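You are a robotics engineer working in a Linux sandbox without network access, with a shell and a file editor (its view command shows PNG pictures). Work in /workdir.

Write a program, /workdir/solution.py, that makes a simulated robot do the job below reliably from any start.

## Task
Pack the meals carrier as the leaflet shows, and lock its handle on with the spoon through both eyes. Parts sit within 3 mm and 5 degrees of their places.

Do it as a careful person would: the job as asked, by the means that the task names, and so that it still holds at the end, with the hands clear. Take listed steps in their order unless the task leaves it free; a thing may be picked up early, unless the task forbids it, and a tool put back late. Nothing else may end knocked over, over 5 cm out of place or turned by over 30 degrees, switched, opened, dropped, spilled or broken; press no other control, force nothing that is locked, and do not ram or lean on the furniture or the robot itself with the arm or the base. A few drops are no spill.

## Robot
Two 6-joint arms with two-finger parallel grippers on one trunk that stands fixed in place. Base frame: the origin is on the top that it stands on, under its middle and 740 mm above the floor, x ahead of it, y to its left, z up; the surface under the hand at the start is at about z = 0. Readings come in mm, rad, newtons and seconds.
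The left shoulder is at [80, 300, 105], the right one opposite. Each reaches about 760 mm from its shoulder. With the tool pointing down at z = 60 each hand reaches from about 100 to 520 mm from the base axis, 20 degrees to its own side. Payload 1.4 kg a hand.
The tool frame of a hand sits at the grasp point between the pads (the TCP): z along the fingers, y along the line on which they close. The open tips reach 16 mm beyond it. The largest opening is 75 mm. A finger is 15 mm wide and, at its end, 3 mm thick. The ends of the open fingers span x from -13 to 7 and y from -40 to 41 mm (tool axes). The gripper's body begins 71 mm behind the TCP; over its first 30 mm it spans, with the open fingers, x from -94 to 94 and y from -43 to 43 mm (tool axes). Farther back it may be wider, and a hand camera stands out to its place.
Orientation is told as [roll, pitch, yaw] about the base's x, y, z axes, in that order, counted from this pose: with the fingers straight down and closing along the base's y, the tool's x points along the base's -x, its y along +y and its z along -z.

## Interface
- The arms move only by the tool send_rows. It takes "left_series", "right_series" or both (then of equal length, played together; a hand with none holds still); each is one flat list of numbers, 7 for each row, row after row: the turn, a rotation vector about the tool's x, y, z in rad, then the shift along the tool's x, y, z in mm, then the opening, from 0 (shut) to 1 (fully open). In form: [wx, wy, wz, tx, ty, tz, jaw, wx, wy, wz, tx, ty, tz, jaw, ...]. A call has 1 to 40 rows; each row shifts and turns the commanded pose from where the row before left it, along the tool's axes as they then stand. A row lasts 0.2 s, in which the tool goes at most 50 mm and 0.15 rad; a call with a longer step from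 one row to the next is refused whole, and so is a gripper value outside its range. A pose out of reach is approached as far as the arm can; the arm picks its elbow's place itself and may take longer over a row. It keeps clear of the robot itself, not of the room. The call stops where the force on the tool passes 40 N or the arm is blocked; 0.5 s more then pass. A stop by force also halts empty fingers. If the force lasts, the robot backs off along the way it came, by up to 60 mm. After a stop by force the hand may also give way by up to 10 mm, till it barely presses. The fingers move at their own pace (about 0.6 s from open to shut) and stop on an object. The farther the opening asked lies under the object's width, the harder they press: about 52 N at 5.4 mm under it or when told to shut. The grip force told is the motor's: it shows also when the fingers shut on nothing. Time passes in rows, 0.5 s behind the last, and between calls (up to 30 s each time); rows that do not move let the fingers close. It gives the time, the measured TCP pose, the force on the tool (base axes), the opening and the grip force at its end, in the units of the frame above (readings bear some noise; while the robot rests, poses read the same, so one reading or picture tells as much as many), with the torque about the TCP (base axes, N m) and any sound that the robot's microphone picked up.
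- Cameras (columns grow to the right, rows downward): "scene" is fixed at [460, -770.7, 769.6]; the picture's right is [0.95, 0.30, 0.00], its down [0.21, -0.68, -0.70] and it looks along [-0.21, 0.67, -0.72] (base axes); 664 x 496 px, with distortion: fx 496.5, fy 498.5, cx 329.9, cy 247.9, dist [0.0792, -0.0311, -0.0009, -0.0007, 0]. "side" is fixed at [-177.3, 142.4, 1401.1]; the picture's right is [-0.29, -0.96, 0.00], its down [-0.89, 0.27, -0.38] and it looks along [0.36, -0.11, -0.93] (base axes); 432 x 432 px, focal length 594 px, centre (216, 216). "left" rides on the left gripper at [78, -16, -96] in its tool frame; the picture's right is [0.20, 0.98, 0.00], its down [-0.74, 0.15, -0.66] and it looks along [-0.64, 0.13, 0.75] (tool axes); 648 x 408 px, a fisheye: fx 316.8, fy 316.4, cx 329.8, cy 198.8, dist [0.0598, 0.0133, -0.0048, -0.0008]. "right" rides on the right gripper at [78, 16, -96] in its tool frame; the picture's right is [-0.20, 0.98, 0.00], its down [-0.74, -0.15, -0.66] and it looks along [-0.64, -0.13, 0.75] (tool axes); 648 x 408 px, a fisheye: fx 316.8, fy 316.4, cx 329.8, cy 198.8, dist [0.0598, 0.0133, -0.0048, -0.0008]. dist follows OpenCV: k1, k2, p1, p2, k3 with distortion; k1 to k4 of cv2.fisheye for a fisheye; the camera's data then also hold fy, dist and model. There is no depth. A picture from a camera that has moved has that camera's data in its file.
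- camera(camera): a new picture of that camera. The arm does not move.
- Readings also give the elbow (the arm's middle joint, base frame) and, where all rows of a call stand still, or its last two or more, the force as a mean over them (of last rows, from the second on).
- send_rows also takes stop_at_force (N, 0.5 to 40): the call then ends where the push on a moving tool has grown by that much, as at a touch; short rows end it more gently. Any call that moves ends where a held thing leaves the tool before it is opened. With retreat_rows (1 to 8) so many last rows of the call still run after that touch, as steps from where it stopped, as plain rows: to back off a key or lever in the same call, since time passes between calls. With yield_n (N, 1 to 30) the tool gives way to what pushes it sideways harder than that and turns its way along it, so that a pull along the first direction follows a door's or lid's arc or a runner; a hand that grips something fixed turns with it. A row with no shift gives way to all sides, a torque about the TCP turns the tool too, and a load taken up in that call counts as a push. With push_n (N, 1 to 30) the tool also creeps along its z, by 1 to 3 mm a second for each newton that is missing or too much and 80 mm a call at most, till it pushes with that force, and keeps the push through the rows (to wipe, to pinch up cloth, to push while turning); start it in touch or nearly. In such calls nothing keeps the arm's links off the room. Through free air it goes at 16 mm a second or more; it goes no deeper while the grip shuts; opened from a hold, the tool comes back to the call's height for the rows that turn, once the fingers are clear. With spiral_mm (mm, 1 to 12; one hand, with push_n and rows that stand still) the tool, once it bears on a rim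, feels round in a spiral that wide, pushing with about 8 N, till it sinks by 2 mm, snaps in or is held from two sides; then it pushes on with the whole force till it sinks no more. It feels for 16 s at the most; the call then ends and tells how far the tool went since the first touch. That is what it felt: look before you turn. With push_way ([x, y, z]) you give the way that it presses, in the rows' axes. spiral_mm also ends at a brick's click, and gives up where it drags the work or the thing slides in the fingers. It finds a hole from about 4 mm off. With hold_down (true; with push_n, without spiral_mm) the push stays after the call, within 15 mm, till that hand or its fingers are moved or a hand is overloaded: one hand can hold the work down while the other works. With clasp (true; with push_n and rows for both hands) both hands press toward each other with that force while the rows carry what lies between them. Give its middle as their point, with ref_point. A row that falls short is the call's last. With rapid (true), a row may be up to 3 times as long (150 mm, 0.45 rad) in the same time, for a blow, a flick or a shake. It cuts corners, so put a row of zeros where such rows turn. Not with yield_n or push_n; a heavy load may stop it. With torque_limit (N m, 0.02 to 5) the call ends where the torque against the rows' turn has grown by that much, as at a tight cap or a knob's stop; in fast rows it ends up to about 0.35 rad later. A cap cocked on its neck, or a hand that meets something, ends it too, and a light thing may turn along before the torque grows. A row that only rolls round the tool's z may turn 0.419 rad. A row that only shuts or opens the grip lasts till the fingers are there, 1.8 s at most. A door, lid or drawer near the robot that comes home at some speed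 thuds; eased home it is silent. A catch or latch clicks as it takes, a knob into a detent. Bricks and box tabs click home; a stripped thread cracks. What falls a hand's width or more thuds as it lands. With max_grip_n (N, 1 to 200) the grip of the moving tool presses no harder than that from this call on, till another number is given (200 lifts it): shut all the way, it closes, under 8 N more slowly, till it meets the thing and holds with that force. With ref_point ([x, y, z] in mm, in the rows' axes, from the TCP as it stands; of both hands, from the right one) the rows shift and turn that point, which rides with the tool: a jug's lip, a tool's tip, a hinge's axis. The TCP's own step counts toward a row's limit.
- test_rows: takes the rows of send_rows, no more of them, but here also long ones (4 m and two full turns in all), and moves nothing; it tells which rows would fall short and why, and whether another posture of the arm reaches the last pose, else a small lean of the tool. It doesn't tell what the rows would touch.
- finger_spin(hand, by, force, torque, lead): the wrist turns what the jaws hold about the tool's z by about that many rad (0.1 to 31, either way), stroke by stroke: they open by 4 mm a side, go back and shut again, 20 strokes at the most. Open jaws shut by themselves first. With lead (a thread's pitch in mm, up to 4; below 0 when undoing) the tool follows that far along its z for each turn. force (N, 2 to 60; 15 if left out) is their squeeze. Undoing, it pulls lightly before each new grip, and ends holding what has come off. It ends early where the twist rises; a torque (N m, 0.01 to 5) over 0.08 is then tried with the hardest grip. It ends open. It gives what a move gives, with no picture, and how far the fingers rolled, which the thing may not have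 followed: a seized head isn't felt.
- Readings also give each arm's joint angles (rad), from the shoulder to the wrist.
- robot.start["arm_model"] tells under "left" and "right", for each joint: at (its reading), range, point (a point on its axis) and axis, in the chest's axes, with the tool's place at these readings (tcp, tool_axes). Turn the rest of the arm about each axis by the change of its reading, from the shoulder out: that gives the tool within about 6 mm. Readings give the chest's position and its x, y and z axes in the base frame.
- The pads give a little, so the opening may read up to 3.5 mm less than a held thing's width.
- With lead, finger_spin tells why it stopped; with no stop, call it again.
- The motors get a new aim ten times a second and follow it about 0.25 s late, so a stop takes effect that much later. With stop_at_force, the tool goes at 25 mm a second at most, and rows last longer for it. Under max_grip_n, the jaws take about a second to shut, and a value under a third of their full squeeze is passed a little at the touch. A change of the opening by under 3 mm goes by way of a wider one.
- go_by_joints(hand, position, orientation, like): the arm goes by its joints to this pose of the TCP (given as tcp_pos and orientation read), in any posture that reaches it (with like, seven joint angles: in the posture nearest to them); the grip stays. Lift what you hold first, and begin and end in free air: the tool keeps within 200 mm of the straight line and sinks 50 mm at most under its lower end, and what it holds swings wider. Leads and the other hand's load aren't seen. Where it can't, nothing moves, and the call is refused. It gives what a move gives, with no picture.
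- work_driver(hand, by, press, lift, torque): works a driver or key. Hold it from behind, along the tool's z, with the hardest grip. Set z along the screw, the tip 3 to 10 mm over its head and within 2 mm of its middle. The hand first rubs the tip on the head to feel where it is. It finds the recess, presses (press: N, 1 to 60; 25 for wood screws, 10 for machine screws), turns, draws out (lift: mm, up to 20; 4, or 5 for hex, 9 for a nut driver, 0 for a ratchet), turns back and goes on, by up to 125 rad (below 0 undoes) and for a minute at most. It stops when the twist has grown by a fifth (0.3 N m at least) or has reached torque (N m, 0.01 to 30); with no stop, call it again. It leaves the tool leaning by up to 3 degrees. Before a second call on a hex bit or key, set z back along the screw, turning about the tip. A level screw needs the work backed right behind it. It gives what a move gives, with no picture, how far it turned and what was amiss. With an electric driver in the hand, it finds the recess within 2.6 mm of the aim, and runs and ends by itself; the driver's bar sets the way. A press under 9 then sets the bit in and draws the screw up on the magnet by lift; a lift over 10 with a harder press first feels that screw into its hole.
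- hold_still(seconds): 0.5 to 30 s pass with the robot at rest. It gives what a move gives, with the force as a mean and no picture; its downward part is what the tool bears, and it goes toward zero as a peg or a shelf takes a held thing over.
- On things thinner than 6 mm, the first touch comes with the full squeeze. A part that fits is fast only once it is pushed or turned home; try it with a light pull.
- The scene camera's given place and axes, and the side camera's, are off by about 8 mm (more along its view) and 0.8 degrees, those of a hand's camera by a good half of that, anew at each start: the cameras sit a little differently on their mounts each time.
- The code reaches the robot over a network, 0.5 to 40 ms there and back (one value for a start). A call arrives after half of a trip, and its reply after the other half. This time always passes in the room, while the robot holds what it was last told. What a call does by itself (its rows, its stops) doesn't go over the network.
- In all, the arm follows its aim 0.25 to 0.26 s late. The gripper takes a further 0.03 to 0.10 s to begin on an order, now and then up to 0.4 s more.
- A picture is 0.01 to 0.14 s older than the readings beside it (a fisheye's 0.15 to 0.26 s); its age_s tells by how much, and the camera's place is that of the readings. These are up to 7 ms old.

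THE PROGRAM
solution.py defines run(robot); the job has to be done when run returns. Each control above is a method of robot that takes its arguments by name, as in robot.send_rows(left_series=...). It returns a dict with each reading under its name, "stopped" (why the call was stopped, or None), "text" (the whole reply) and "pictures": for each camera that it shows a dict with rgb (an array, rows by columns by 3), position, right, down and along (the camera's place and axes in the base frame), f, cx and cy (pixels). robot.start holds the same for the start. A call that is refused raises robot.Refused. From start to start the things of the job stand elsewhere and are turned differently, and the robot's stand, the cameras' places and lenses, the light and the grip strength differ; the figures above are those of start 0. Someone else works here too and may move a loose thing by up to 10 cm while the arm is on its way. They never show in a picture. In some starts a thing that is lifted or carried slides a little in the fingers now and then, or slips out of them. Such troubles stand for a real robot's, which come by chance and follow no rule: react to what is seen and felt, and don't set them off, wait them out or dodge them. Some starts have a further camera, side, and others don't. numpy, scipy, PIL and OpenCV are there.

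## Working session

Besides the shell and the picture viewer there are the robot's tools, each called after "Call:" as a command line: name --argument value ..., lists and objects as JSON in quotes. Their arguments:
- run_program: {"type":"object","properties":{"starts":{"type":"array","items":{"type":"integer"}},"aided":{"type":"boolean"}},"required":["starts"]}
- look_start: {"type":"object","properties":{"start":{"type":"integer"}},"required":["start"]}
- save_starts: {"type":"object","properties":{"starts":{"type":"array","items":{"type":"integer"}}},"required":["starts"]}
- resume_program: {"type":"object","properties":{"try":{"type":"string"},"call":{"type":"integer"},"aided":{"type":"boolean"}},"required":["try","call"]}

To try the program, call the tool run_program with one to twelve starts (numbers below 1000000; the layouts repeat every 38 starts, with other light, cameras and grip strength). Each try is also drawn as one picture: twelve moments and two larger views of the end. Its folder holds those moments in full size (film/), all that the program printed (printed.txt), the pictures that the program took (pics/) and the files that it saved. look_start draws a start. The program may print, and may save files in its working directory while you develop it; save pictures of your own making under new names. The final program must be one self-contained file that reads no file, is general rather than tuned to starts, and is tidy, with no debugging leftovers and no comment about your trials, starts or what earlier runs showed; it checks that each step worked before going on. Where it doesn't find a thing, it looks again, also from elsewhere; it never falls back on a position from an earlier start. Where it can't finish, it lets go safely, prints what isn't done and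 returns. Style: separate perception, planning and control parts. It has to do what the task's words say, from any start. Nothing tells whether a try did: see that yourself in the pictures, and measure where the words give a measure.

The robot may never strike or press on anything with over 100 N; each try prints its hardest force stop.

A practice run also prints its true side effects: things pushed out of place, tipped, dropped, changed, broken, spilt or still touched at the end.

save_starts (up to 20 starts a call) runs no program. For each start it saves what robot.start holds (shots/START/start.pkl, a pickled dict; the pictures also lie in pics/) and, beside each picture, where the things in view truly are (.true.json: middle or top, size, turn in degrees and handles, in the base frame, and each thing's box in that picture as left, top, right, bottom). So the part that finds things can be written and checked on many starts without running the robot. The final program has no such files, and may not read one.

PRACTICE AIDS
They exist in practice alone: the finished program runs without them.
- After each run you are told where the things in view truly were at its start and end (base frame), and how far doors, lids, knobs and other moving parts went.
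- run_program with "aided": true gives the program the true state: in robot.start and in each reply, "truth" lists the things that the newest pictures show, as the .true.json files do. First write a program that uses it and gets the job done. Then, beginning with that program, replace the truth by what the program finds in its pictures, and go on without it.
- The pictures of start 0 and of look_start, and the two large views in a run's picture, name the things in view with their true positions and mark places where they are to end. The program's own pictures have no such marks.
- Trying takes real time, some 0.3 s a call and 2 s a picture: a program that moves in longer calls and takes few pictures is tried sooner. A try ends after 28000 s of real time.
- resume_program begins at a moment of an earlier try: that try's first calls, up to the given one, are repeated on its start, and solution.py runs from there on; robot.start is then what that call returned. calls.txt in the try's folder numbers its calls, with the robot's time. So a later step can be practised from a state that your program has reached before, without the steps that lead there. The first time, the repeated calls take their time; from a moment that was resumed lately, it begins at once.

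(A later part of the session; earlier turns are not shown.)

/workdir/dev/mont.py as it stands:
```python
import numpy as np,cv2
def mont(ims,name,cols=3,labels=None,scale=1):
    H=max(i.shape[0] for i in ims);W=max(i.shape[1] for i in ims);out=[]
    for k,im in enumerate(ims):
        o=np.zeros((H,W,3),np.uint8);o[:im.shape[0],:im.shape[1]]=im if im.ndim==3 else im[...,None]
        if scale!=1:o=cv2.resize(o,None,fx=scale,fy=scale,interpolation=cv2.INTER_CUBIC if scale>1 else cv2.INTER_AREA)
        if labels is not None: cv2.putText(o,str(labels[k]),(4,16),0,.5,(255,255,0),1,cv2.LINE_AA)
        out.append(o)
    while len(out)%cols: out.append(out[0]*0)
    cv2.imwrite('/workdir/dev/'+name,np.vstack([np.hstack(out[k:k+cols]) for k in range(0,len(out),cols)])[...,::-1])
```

View /workdir/dev/a.png

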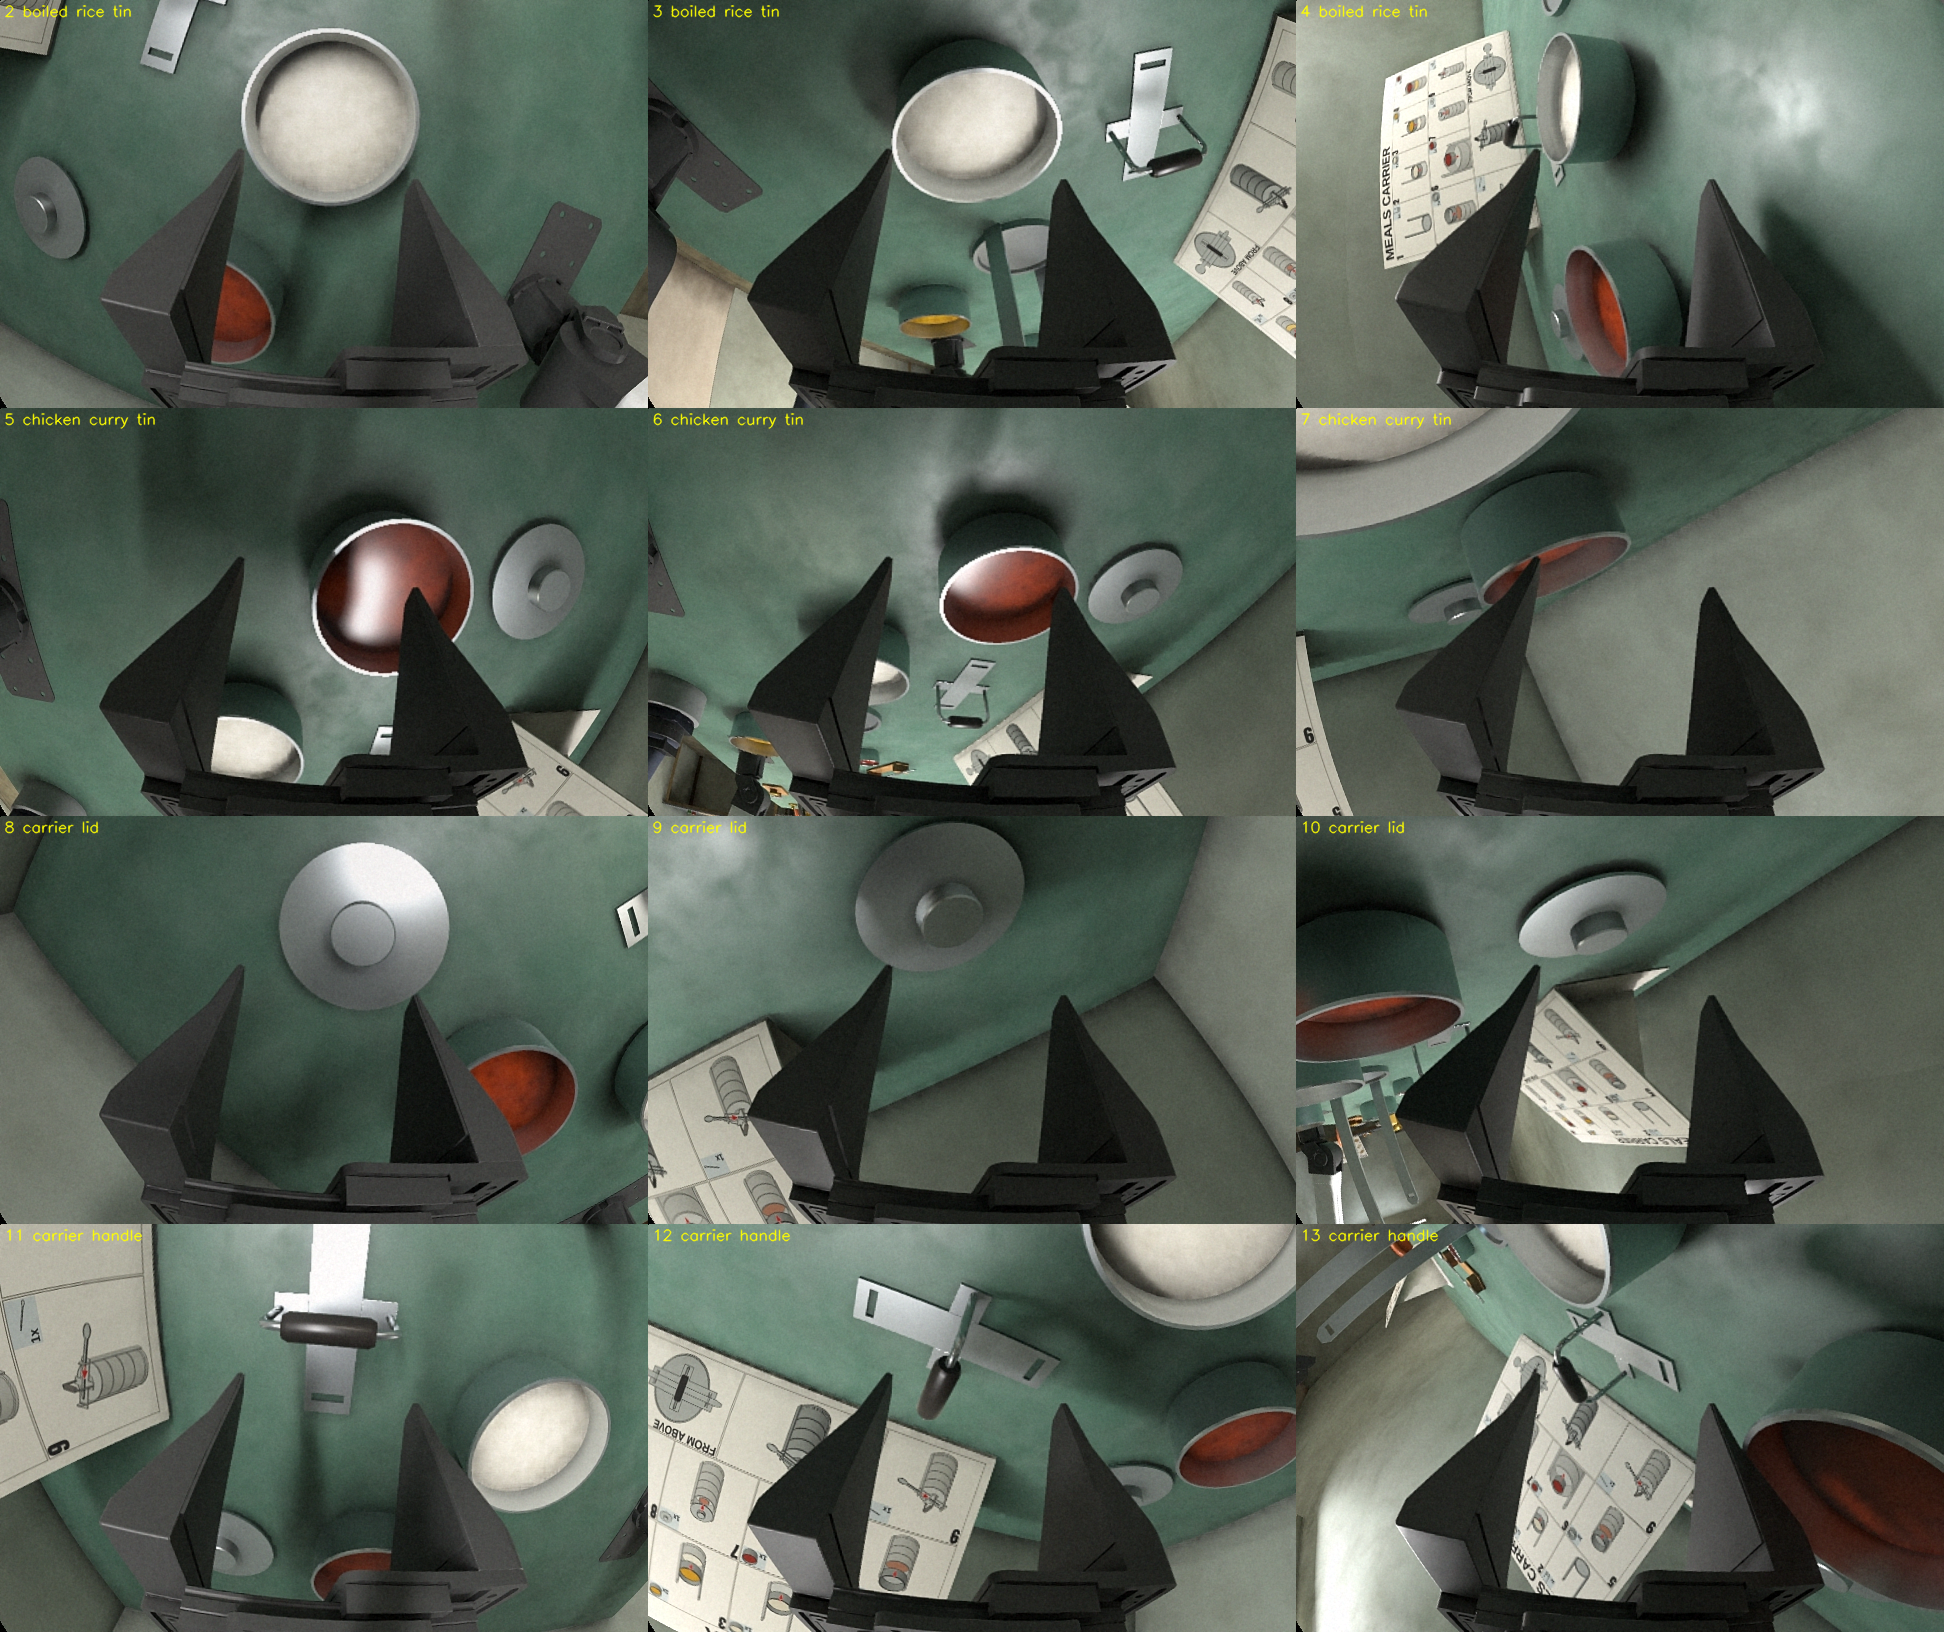

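View /workdir/dev/b.png

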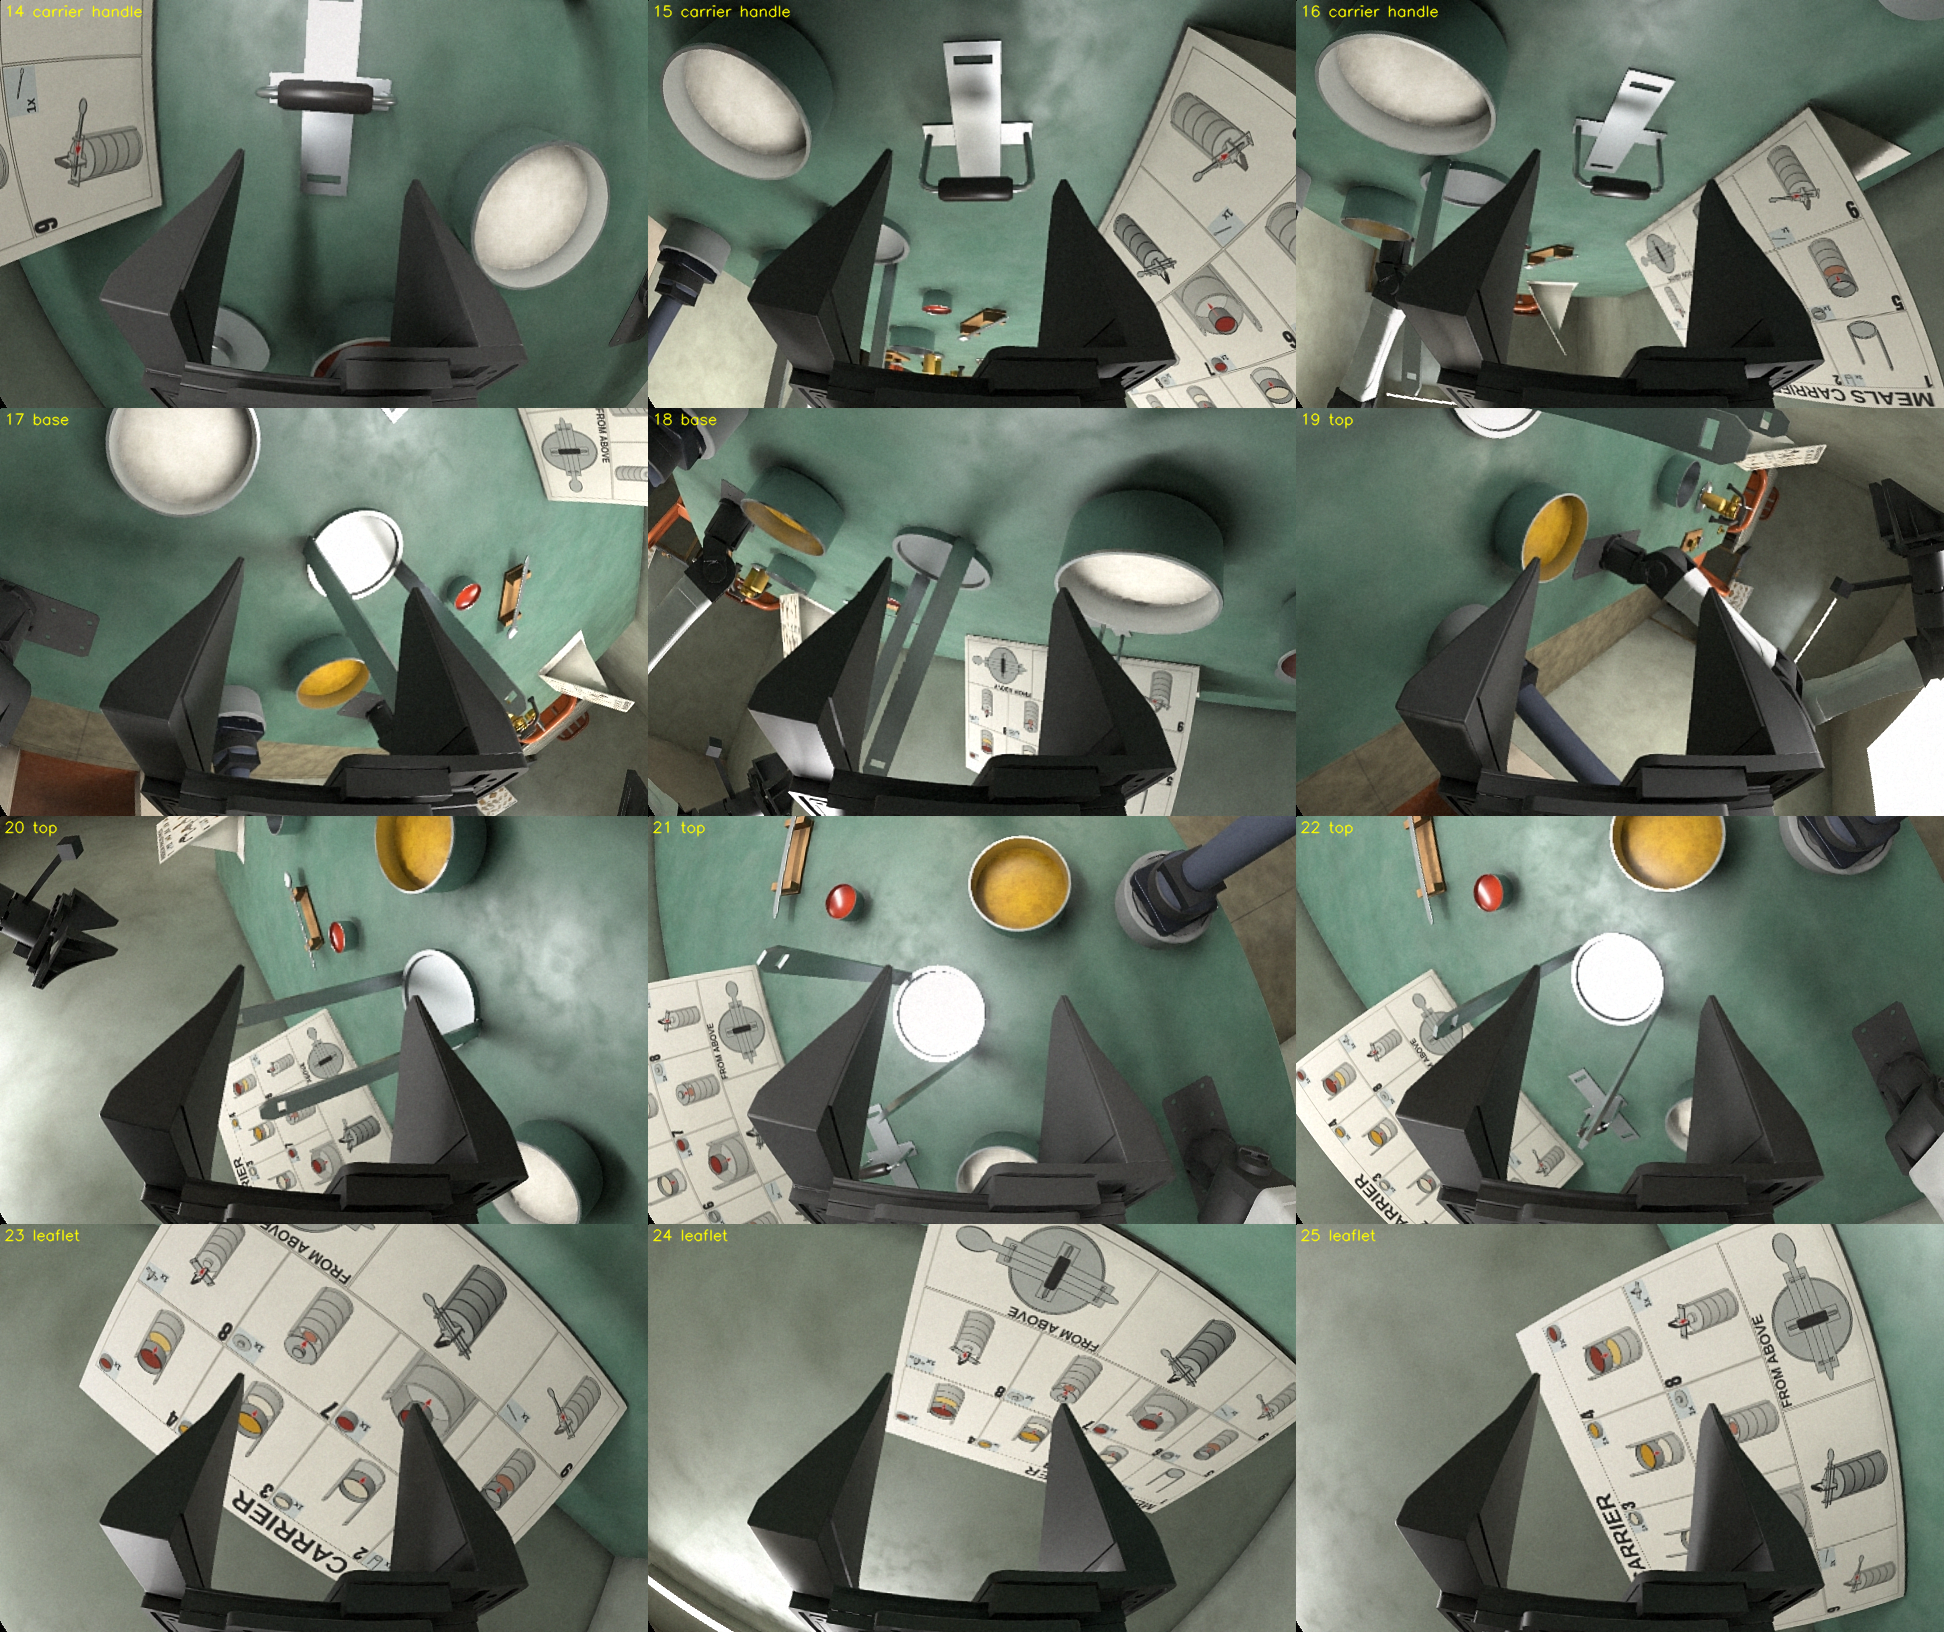

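View /workdir/dev/c.png

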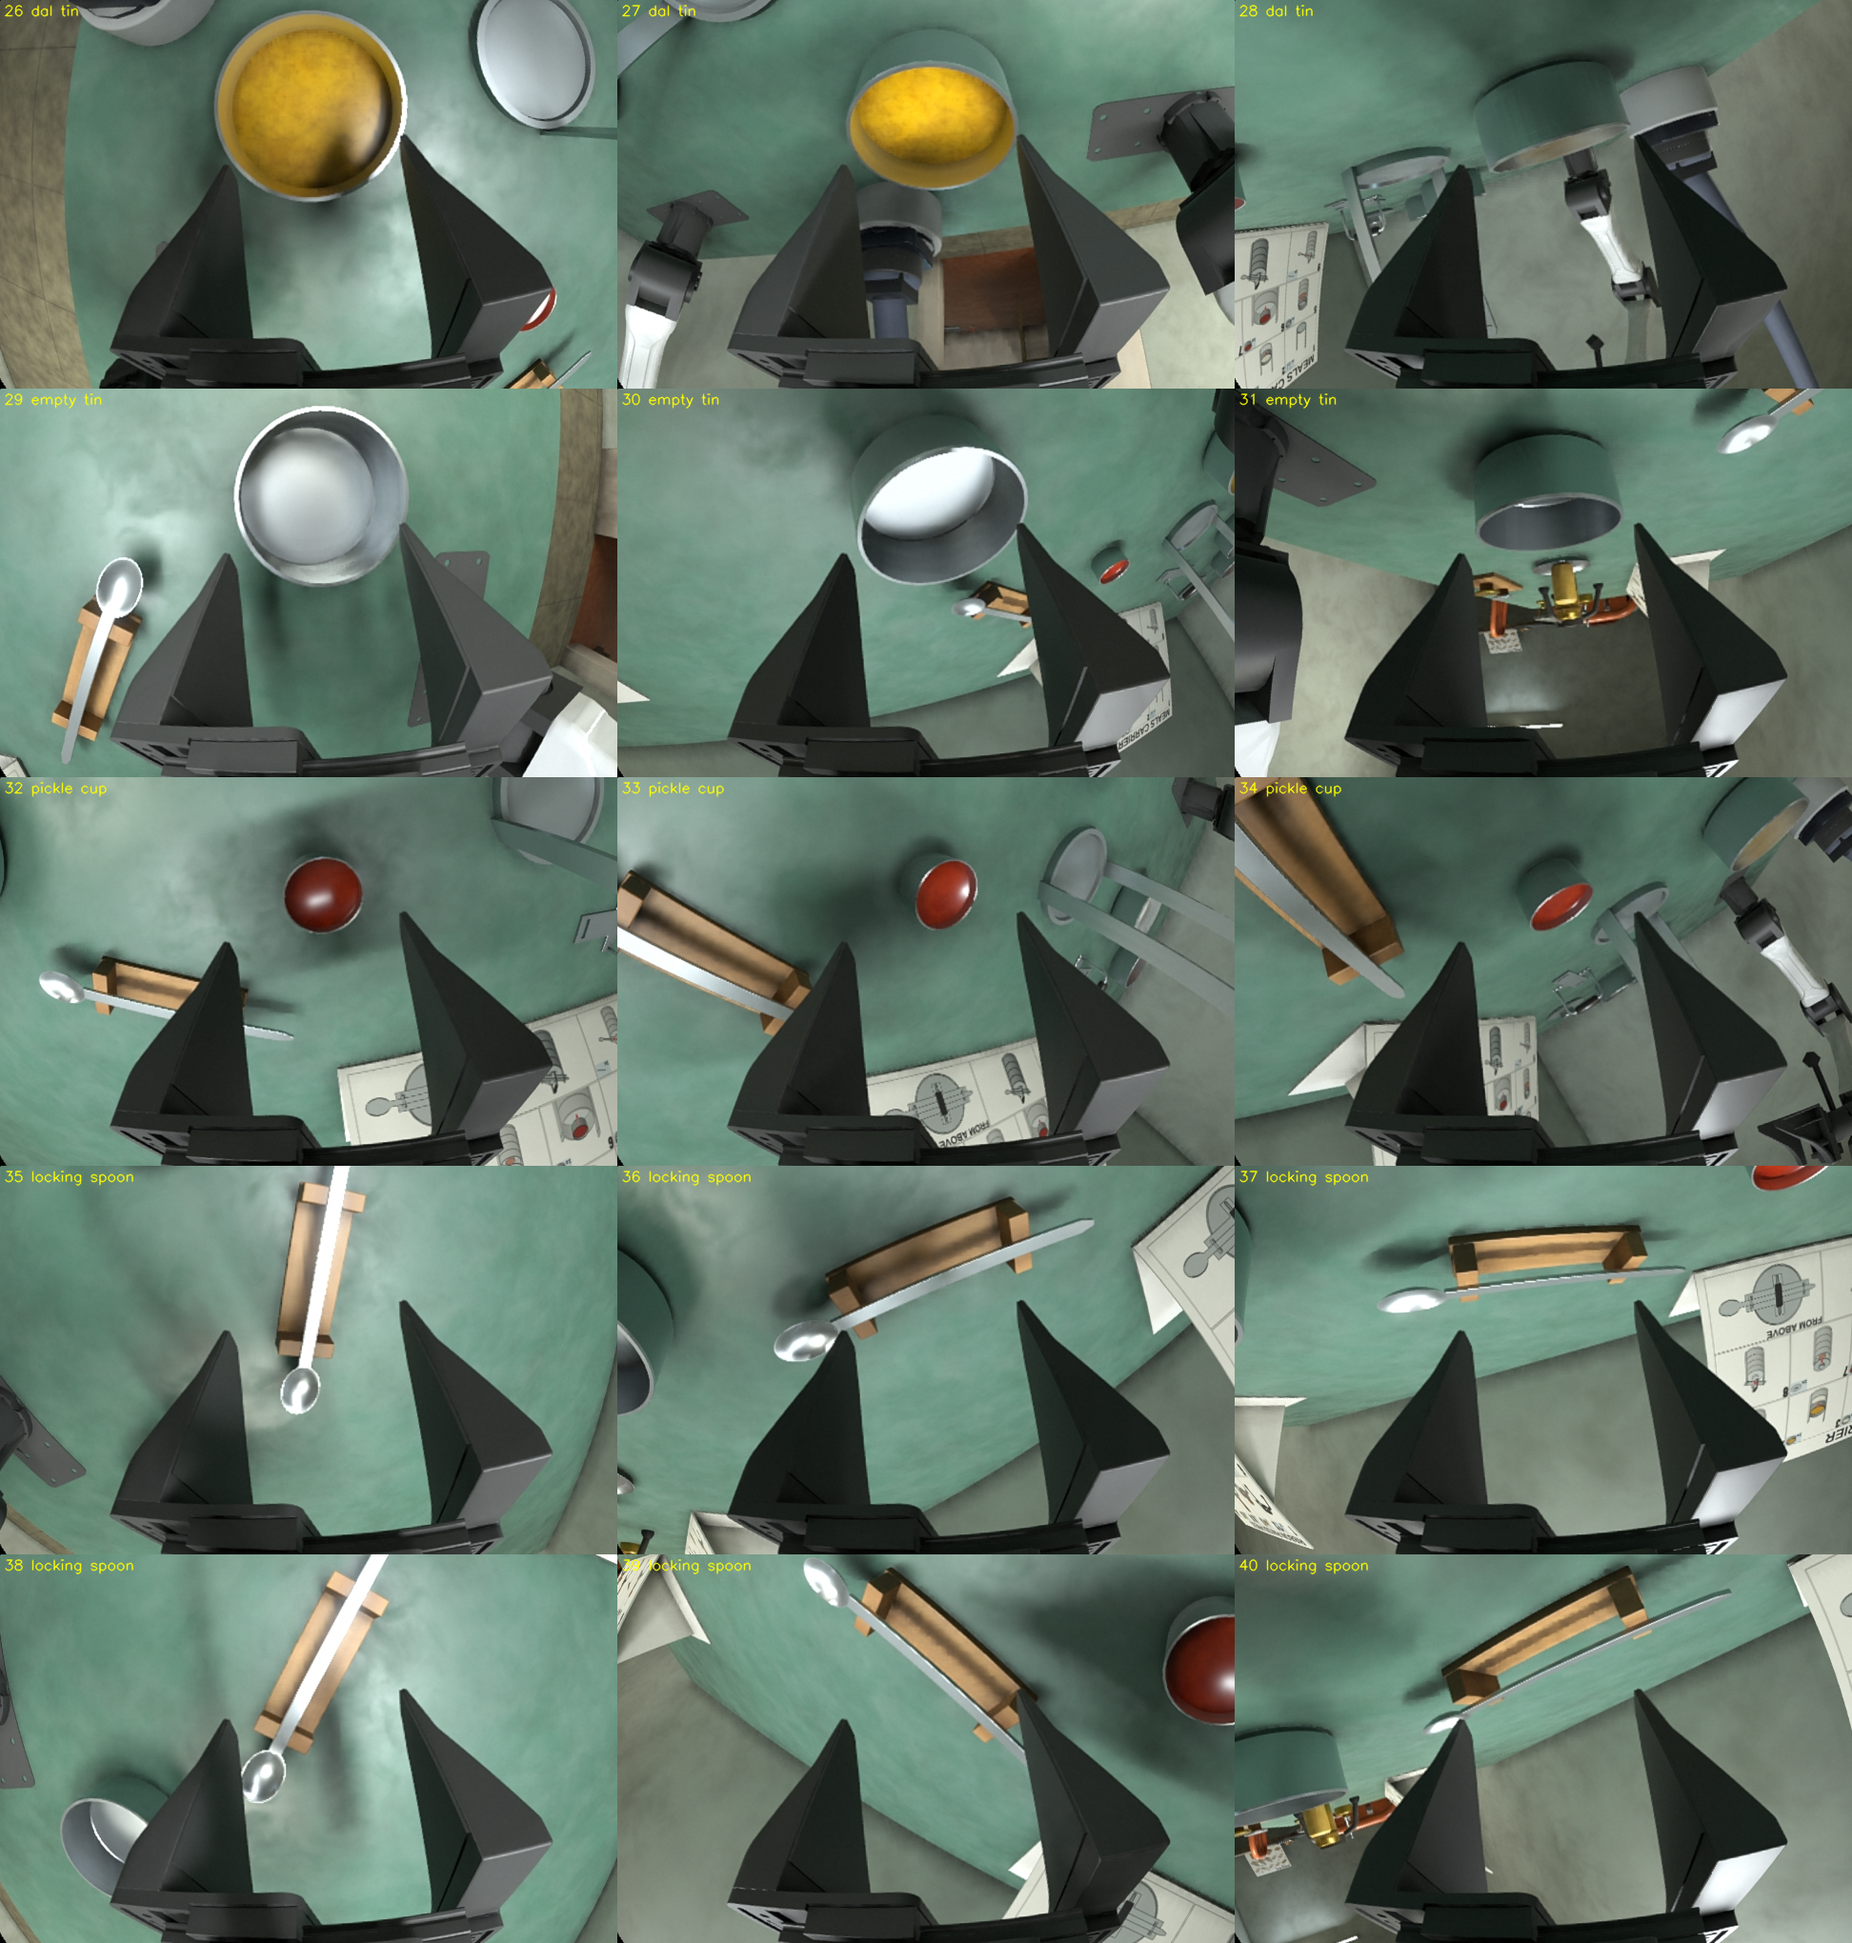

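View /workdir/dev/d.png

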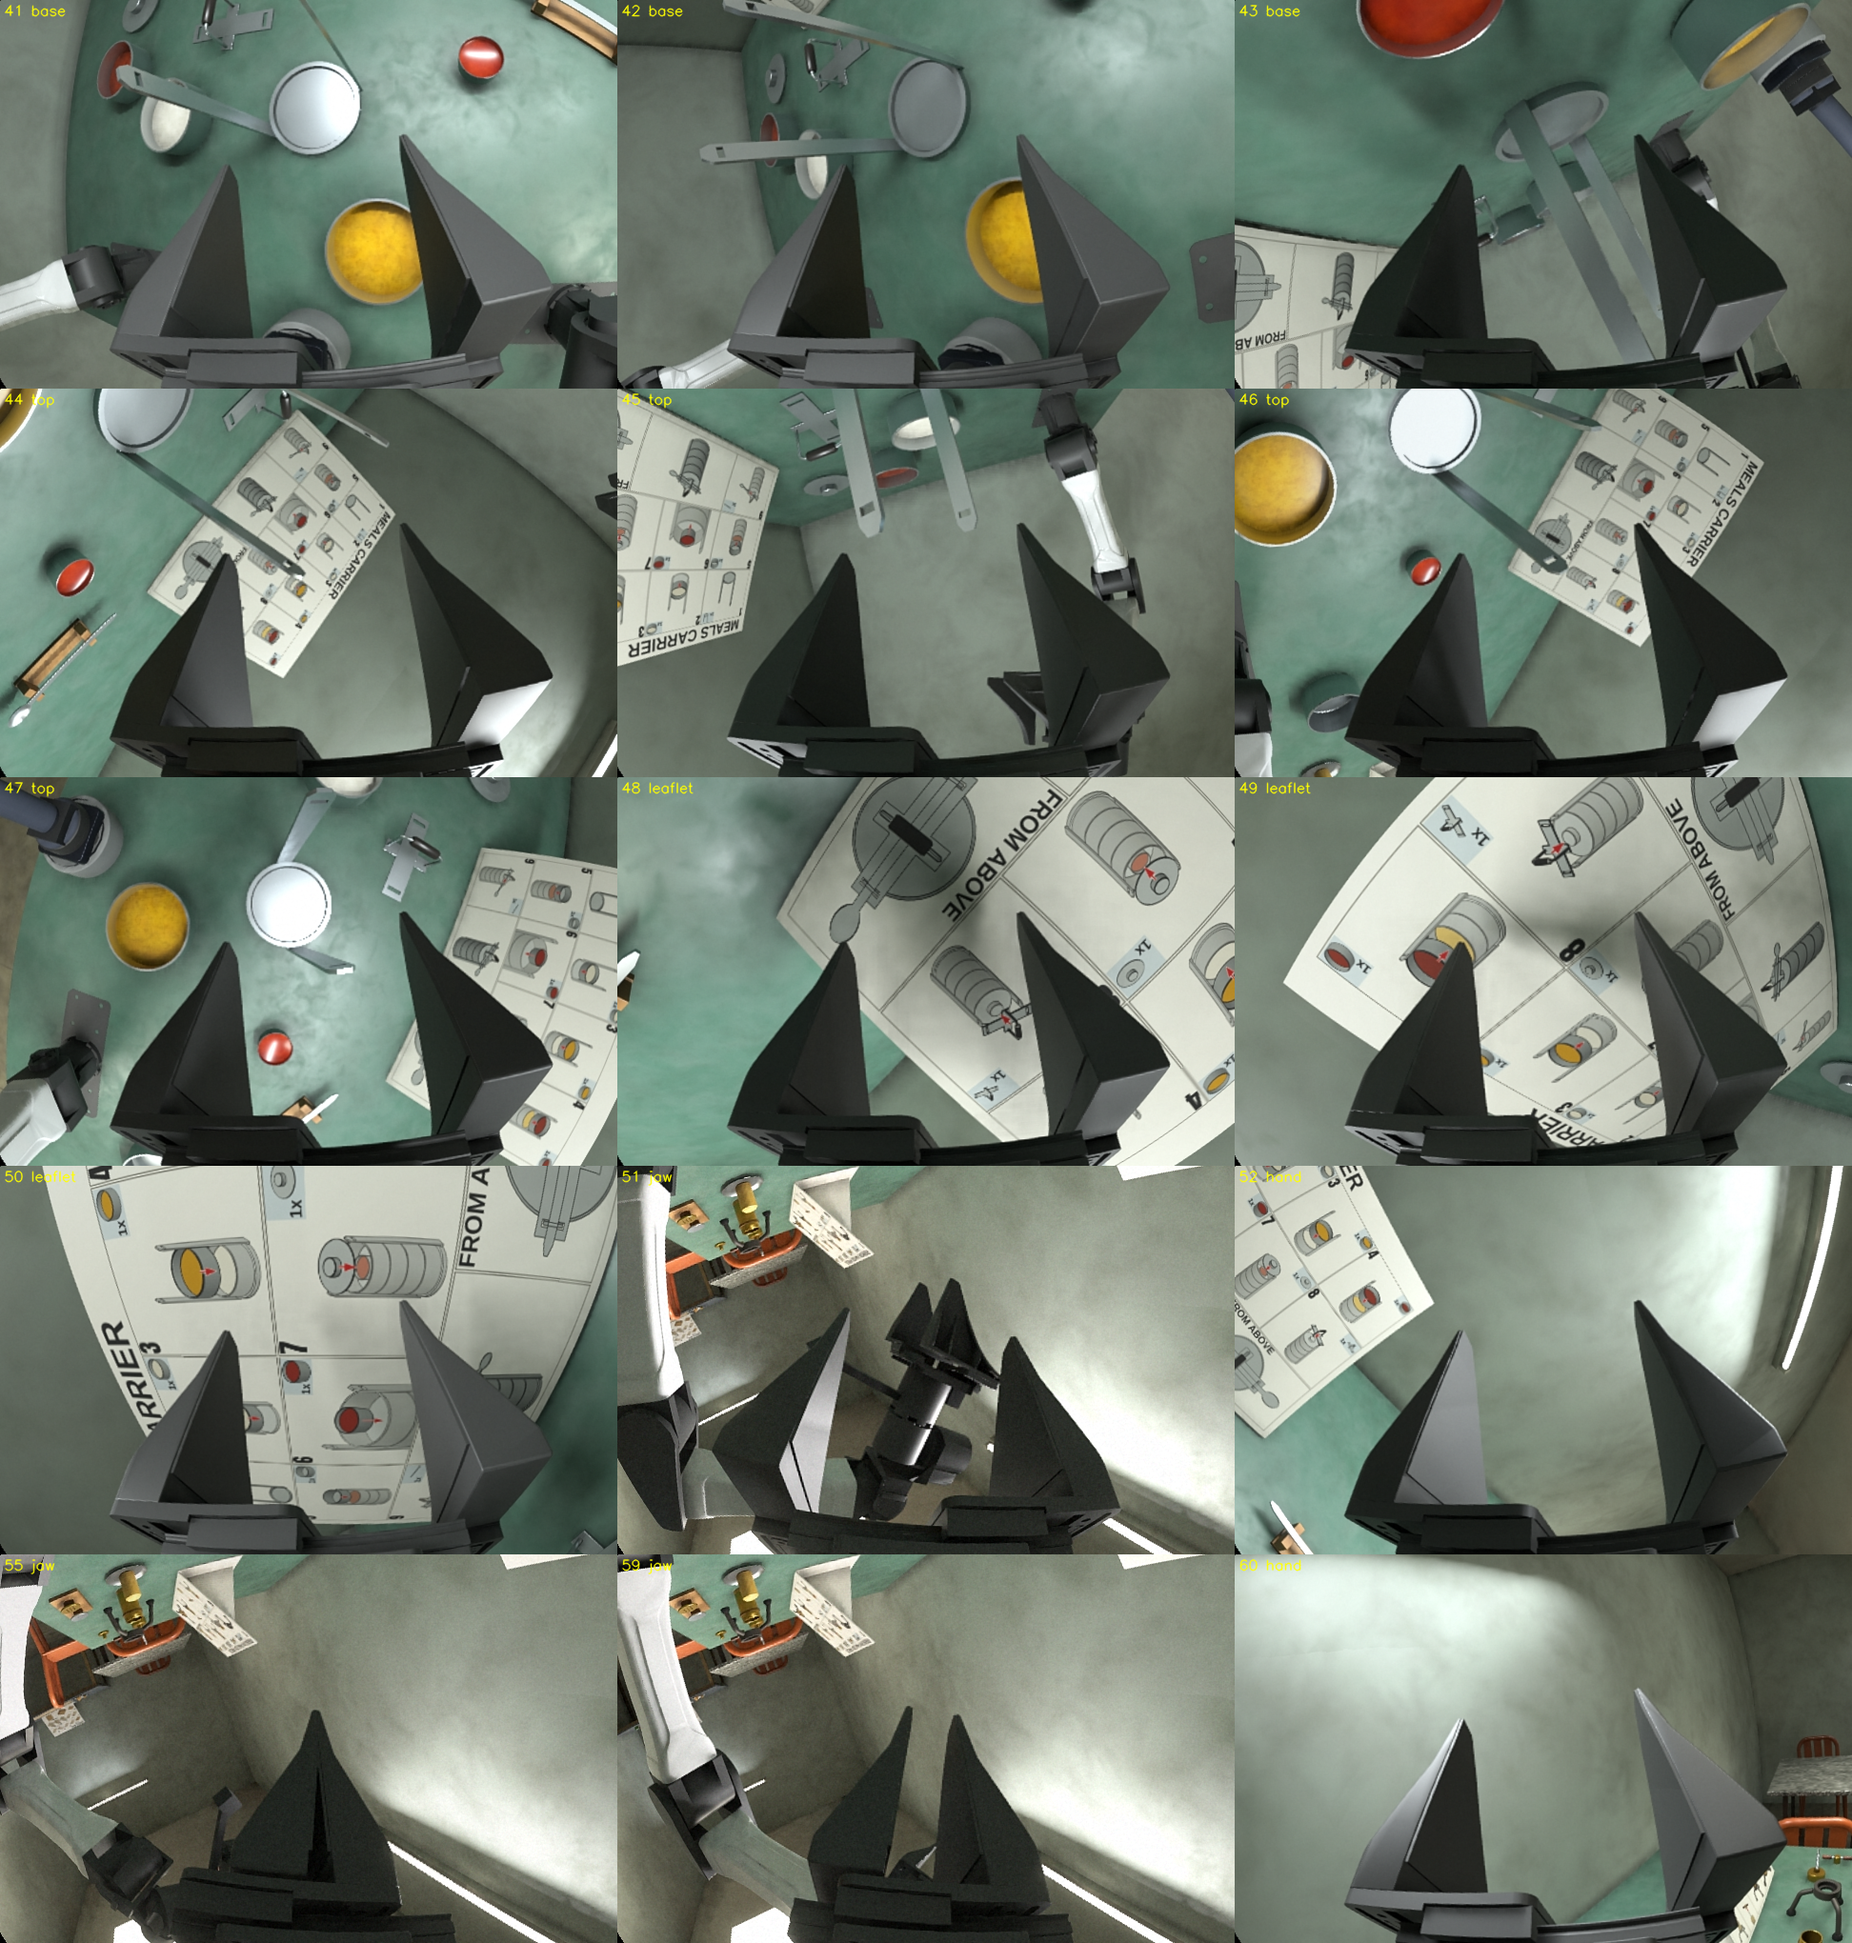

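```bash
cd /workdir/dev
python3 -c "
from mont import *
import pickle
W,L=pickle.load(open('../runs/004_start5/log.pkl','rb'))
def c(i,x,y,s): return cv2.resize(L[i]['pic']['rgb'][max(0,y-s):y+s,max(0,x-s):x+s],None,fx=220/s,fy=220/s,interpolation=cv2.INTER_CUBIC)
ims=[c(31,330,110,85),c(19,450,55,55),c(26,560,75,75),c(10,298,85,80),c(45,310,110,80),c(12,310,120,110),c(34,335,125,50),c(37,200,135,60),c(25,515,105,105),c(50,565,100,82),c(7,245,130,100),c(29,337,112,100)]
mont(ims,'a.png',4)
"
```

```text
(no output)
```

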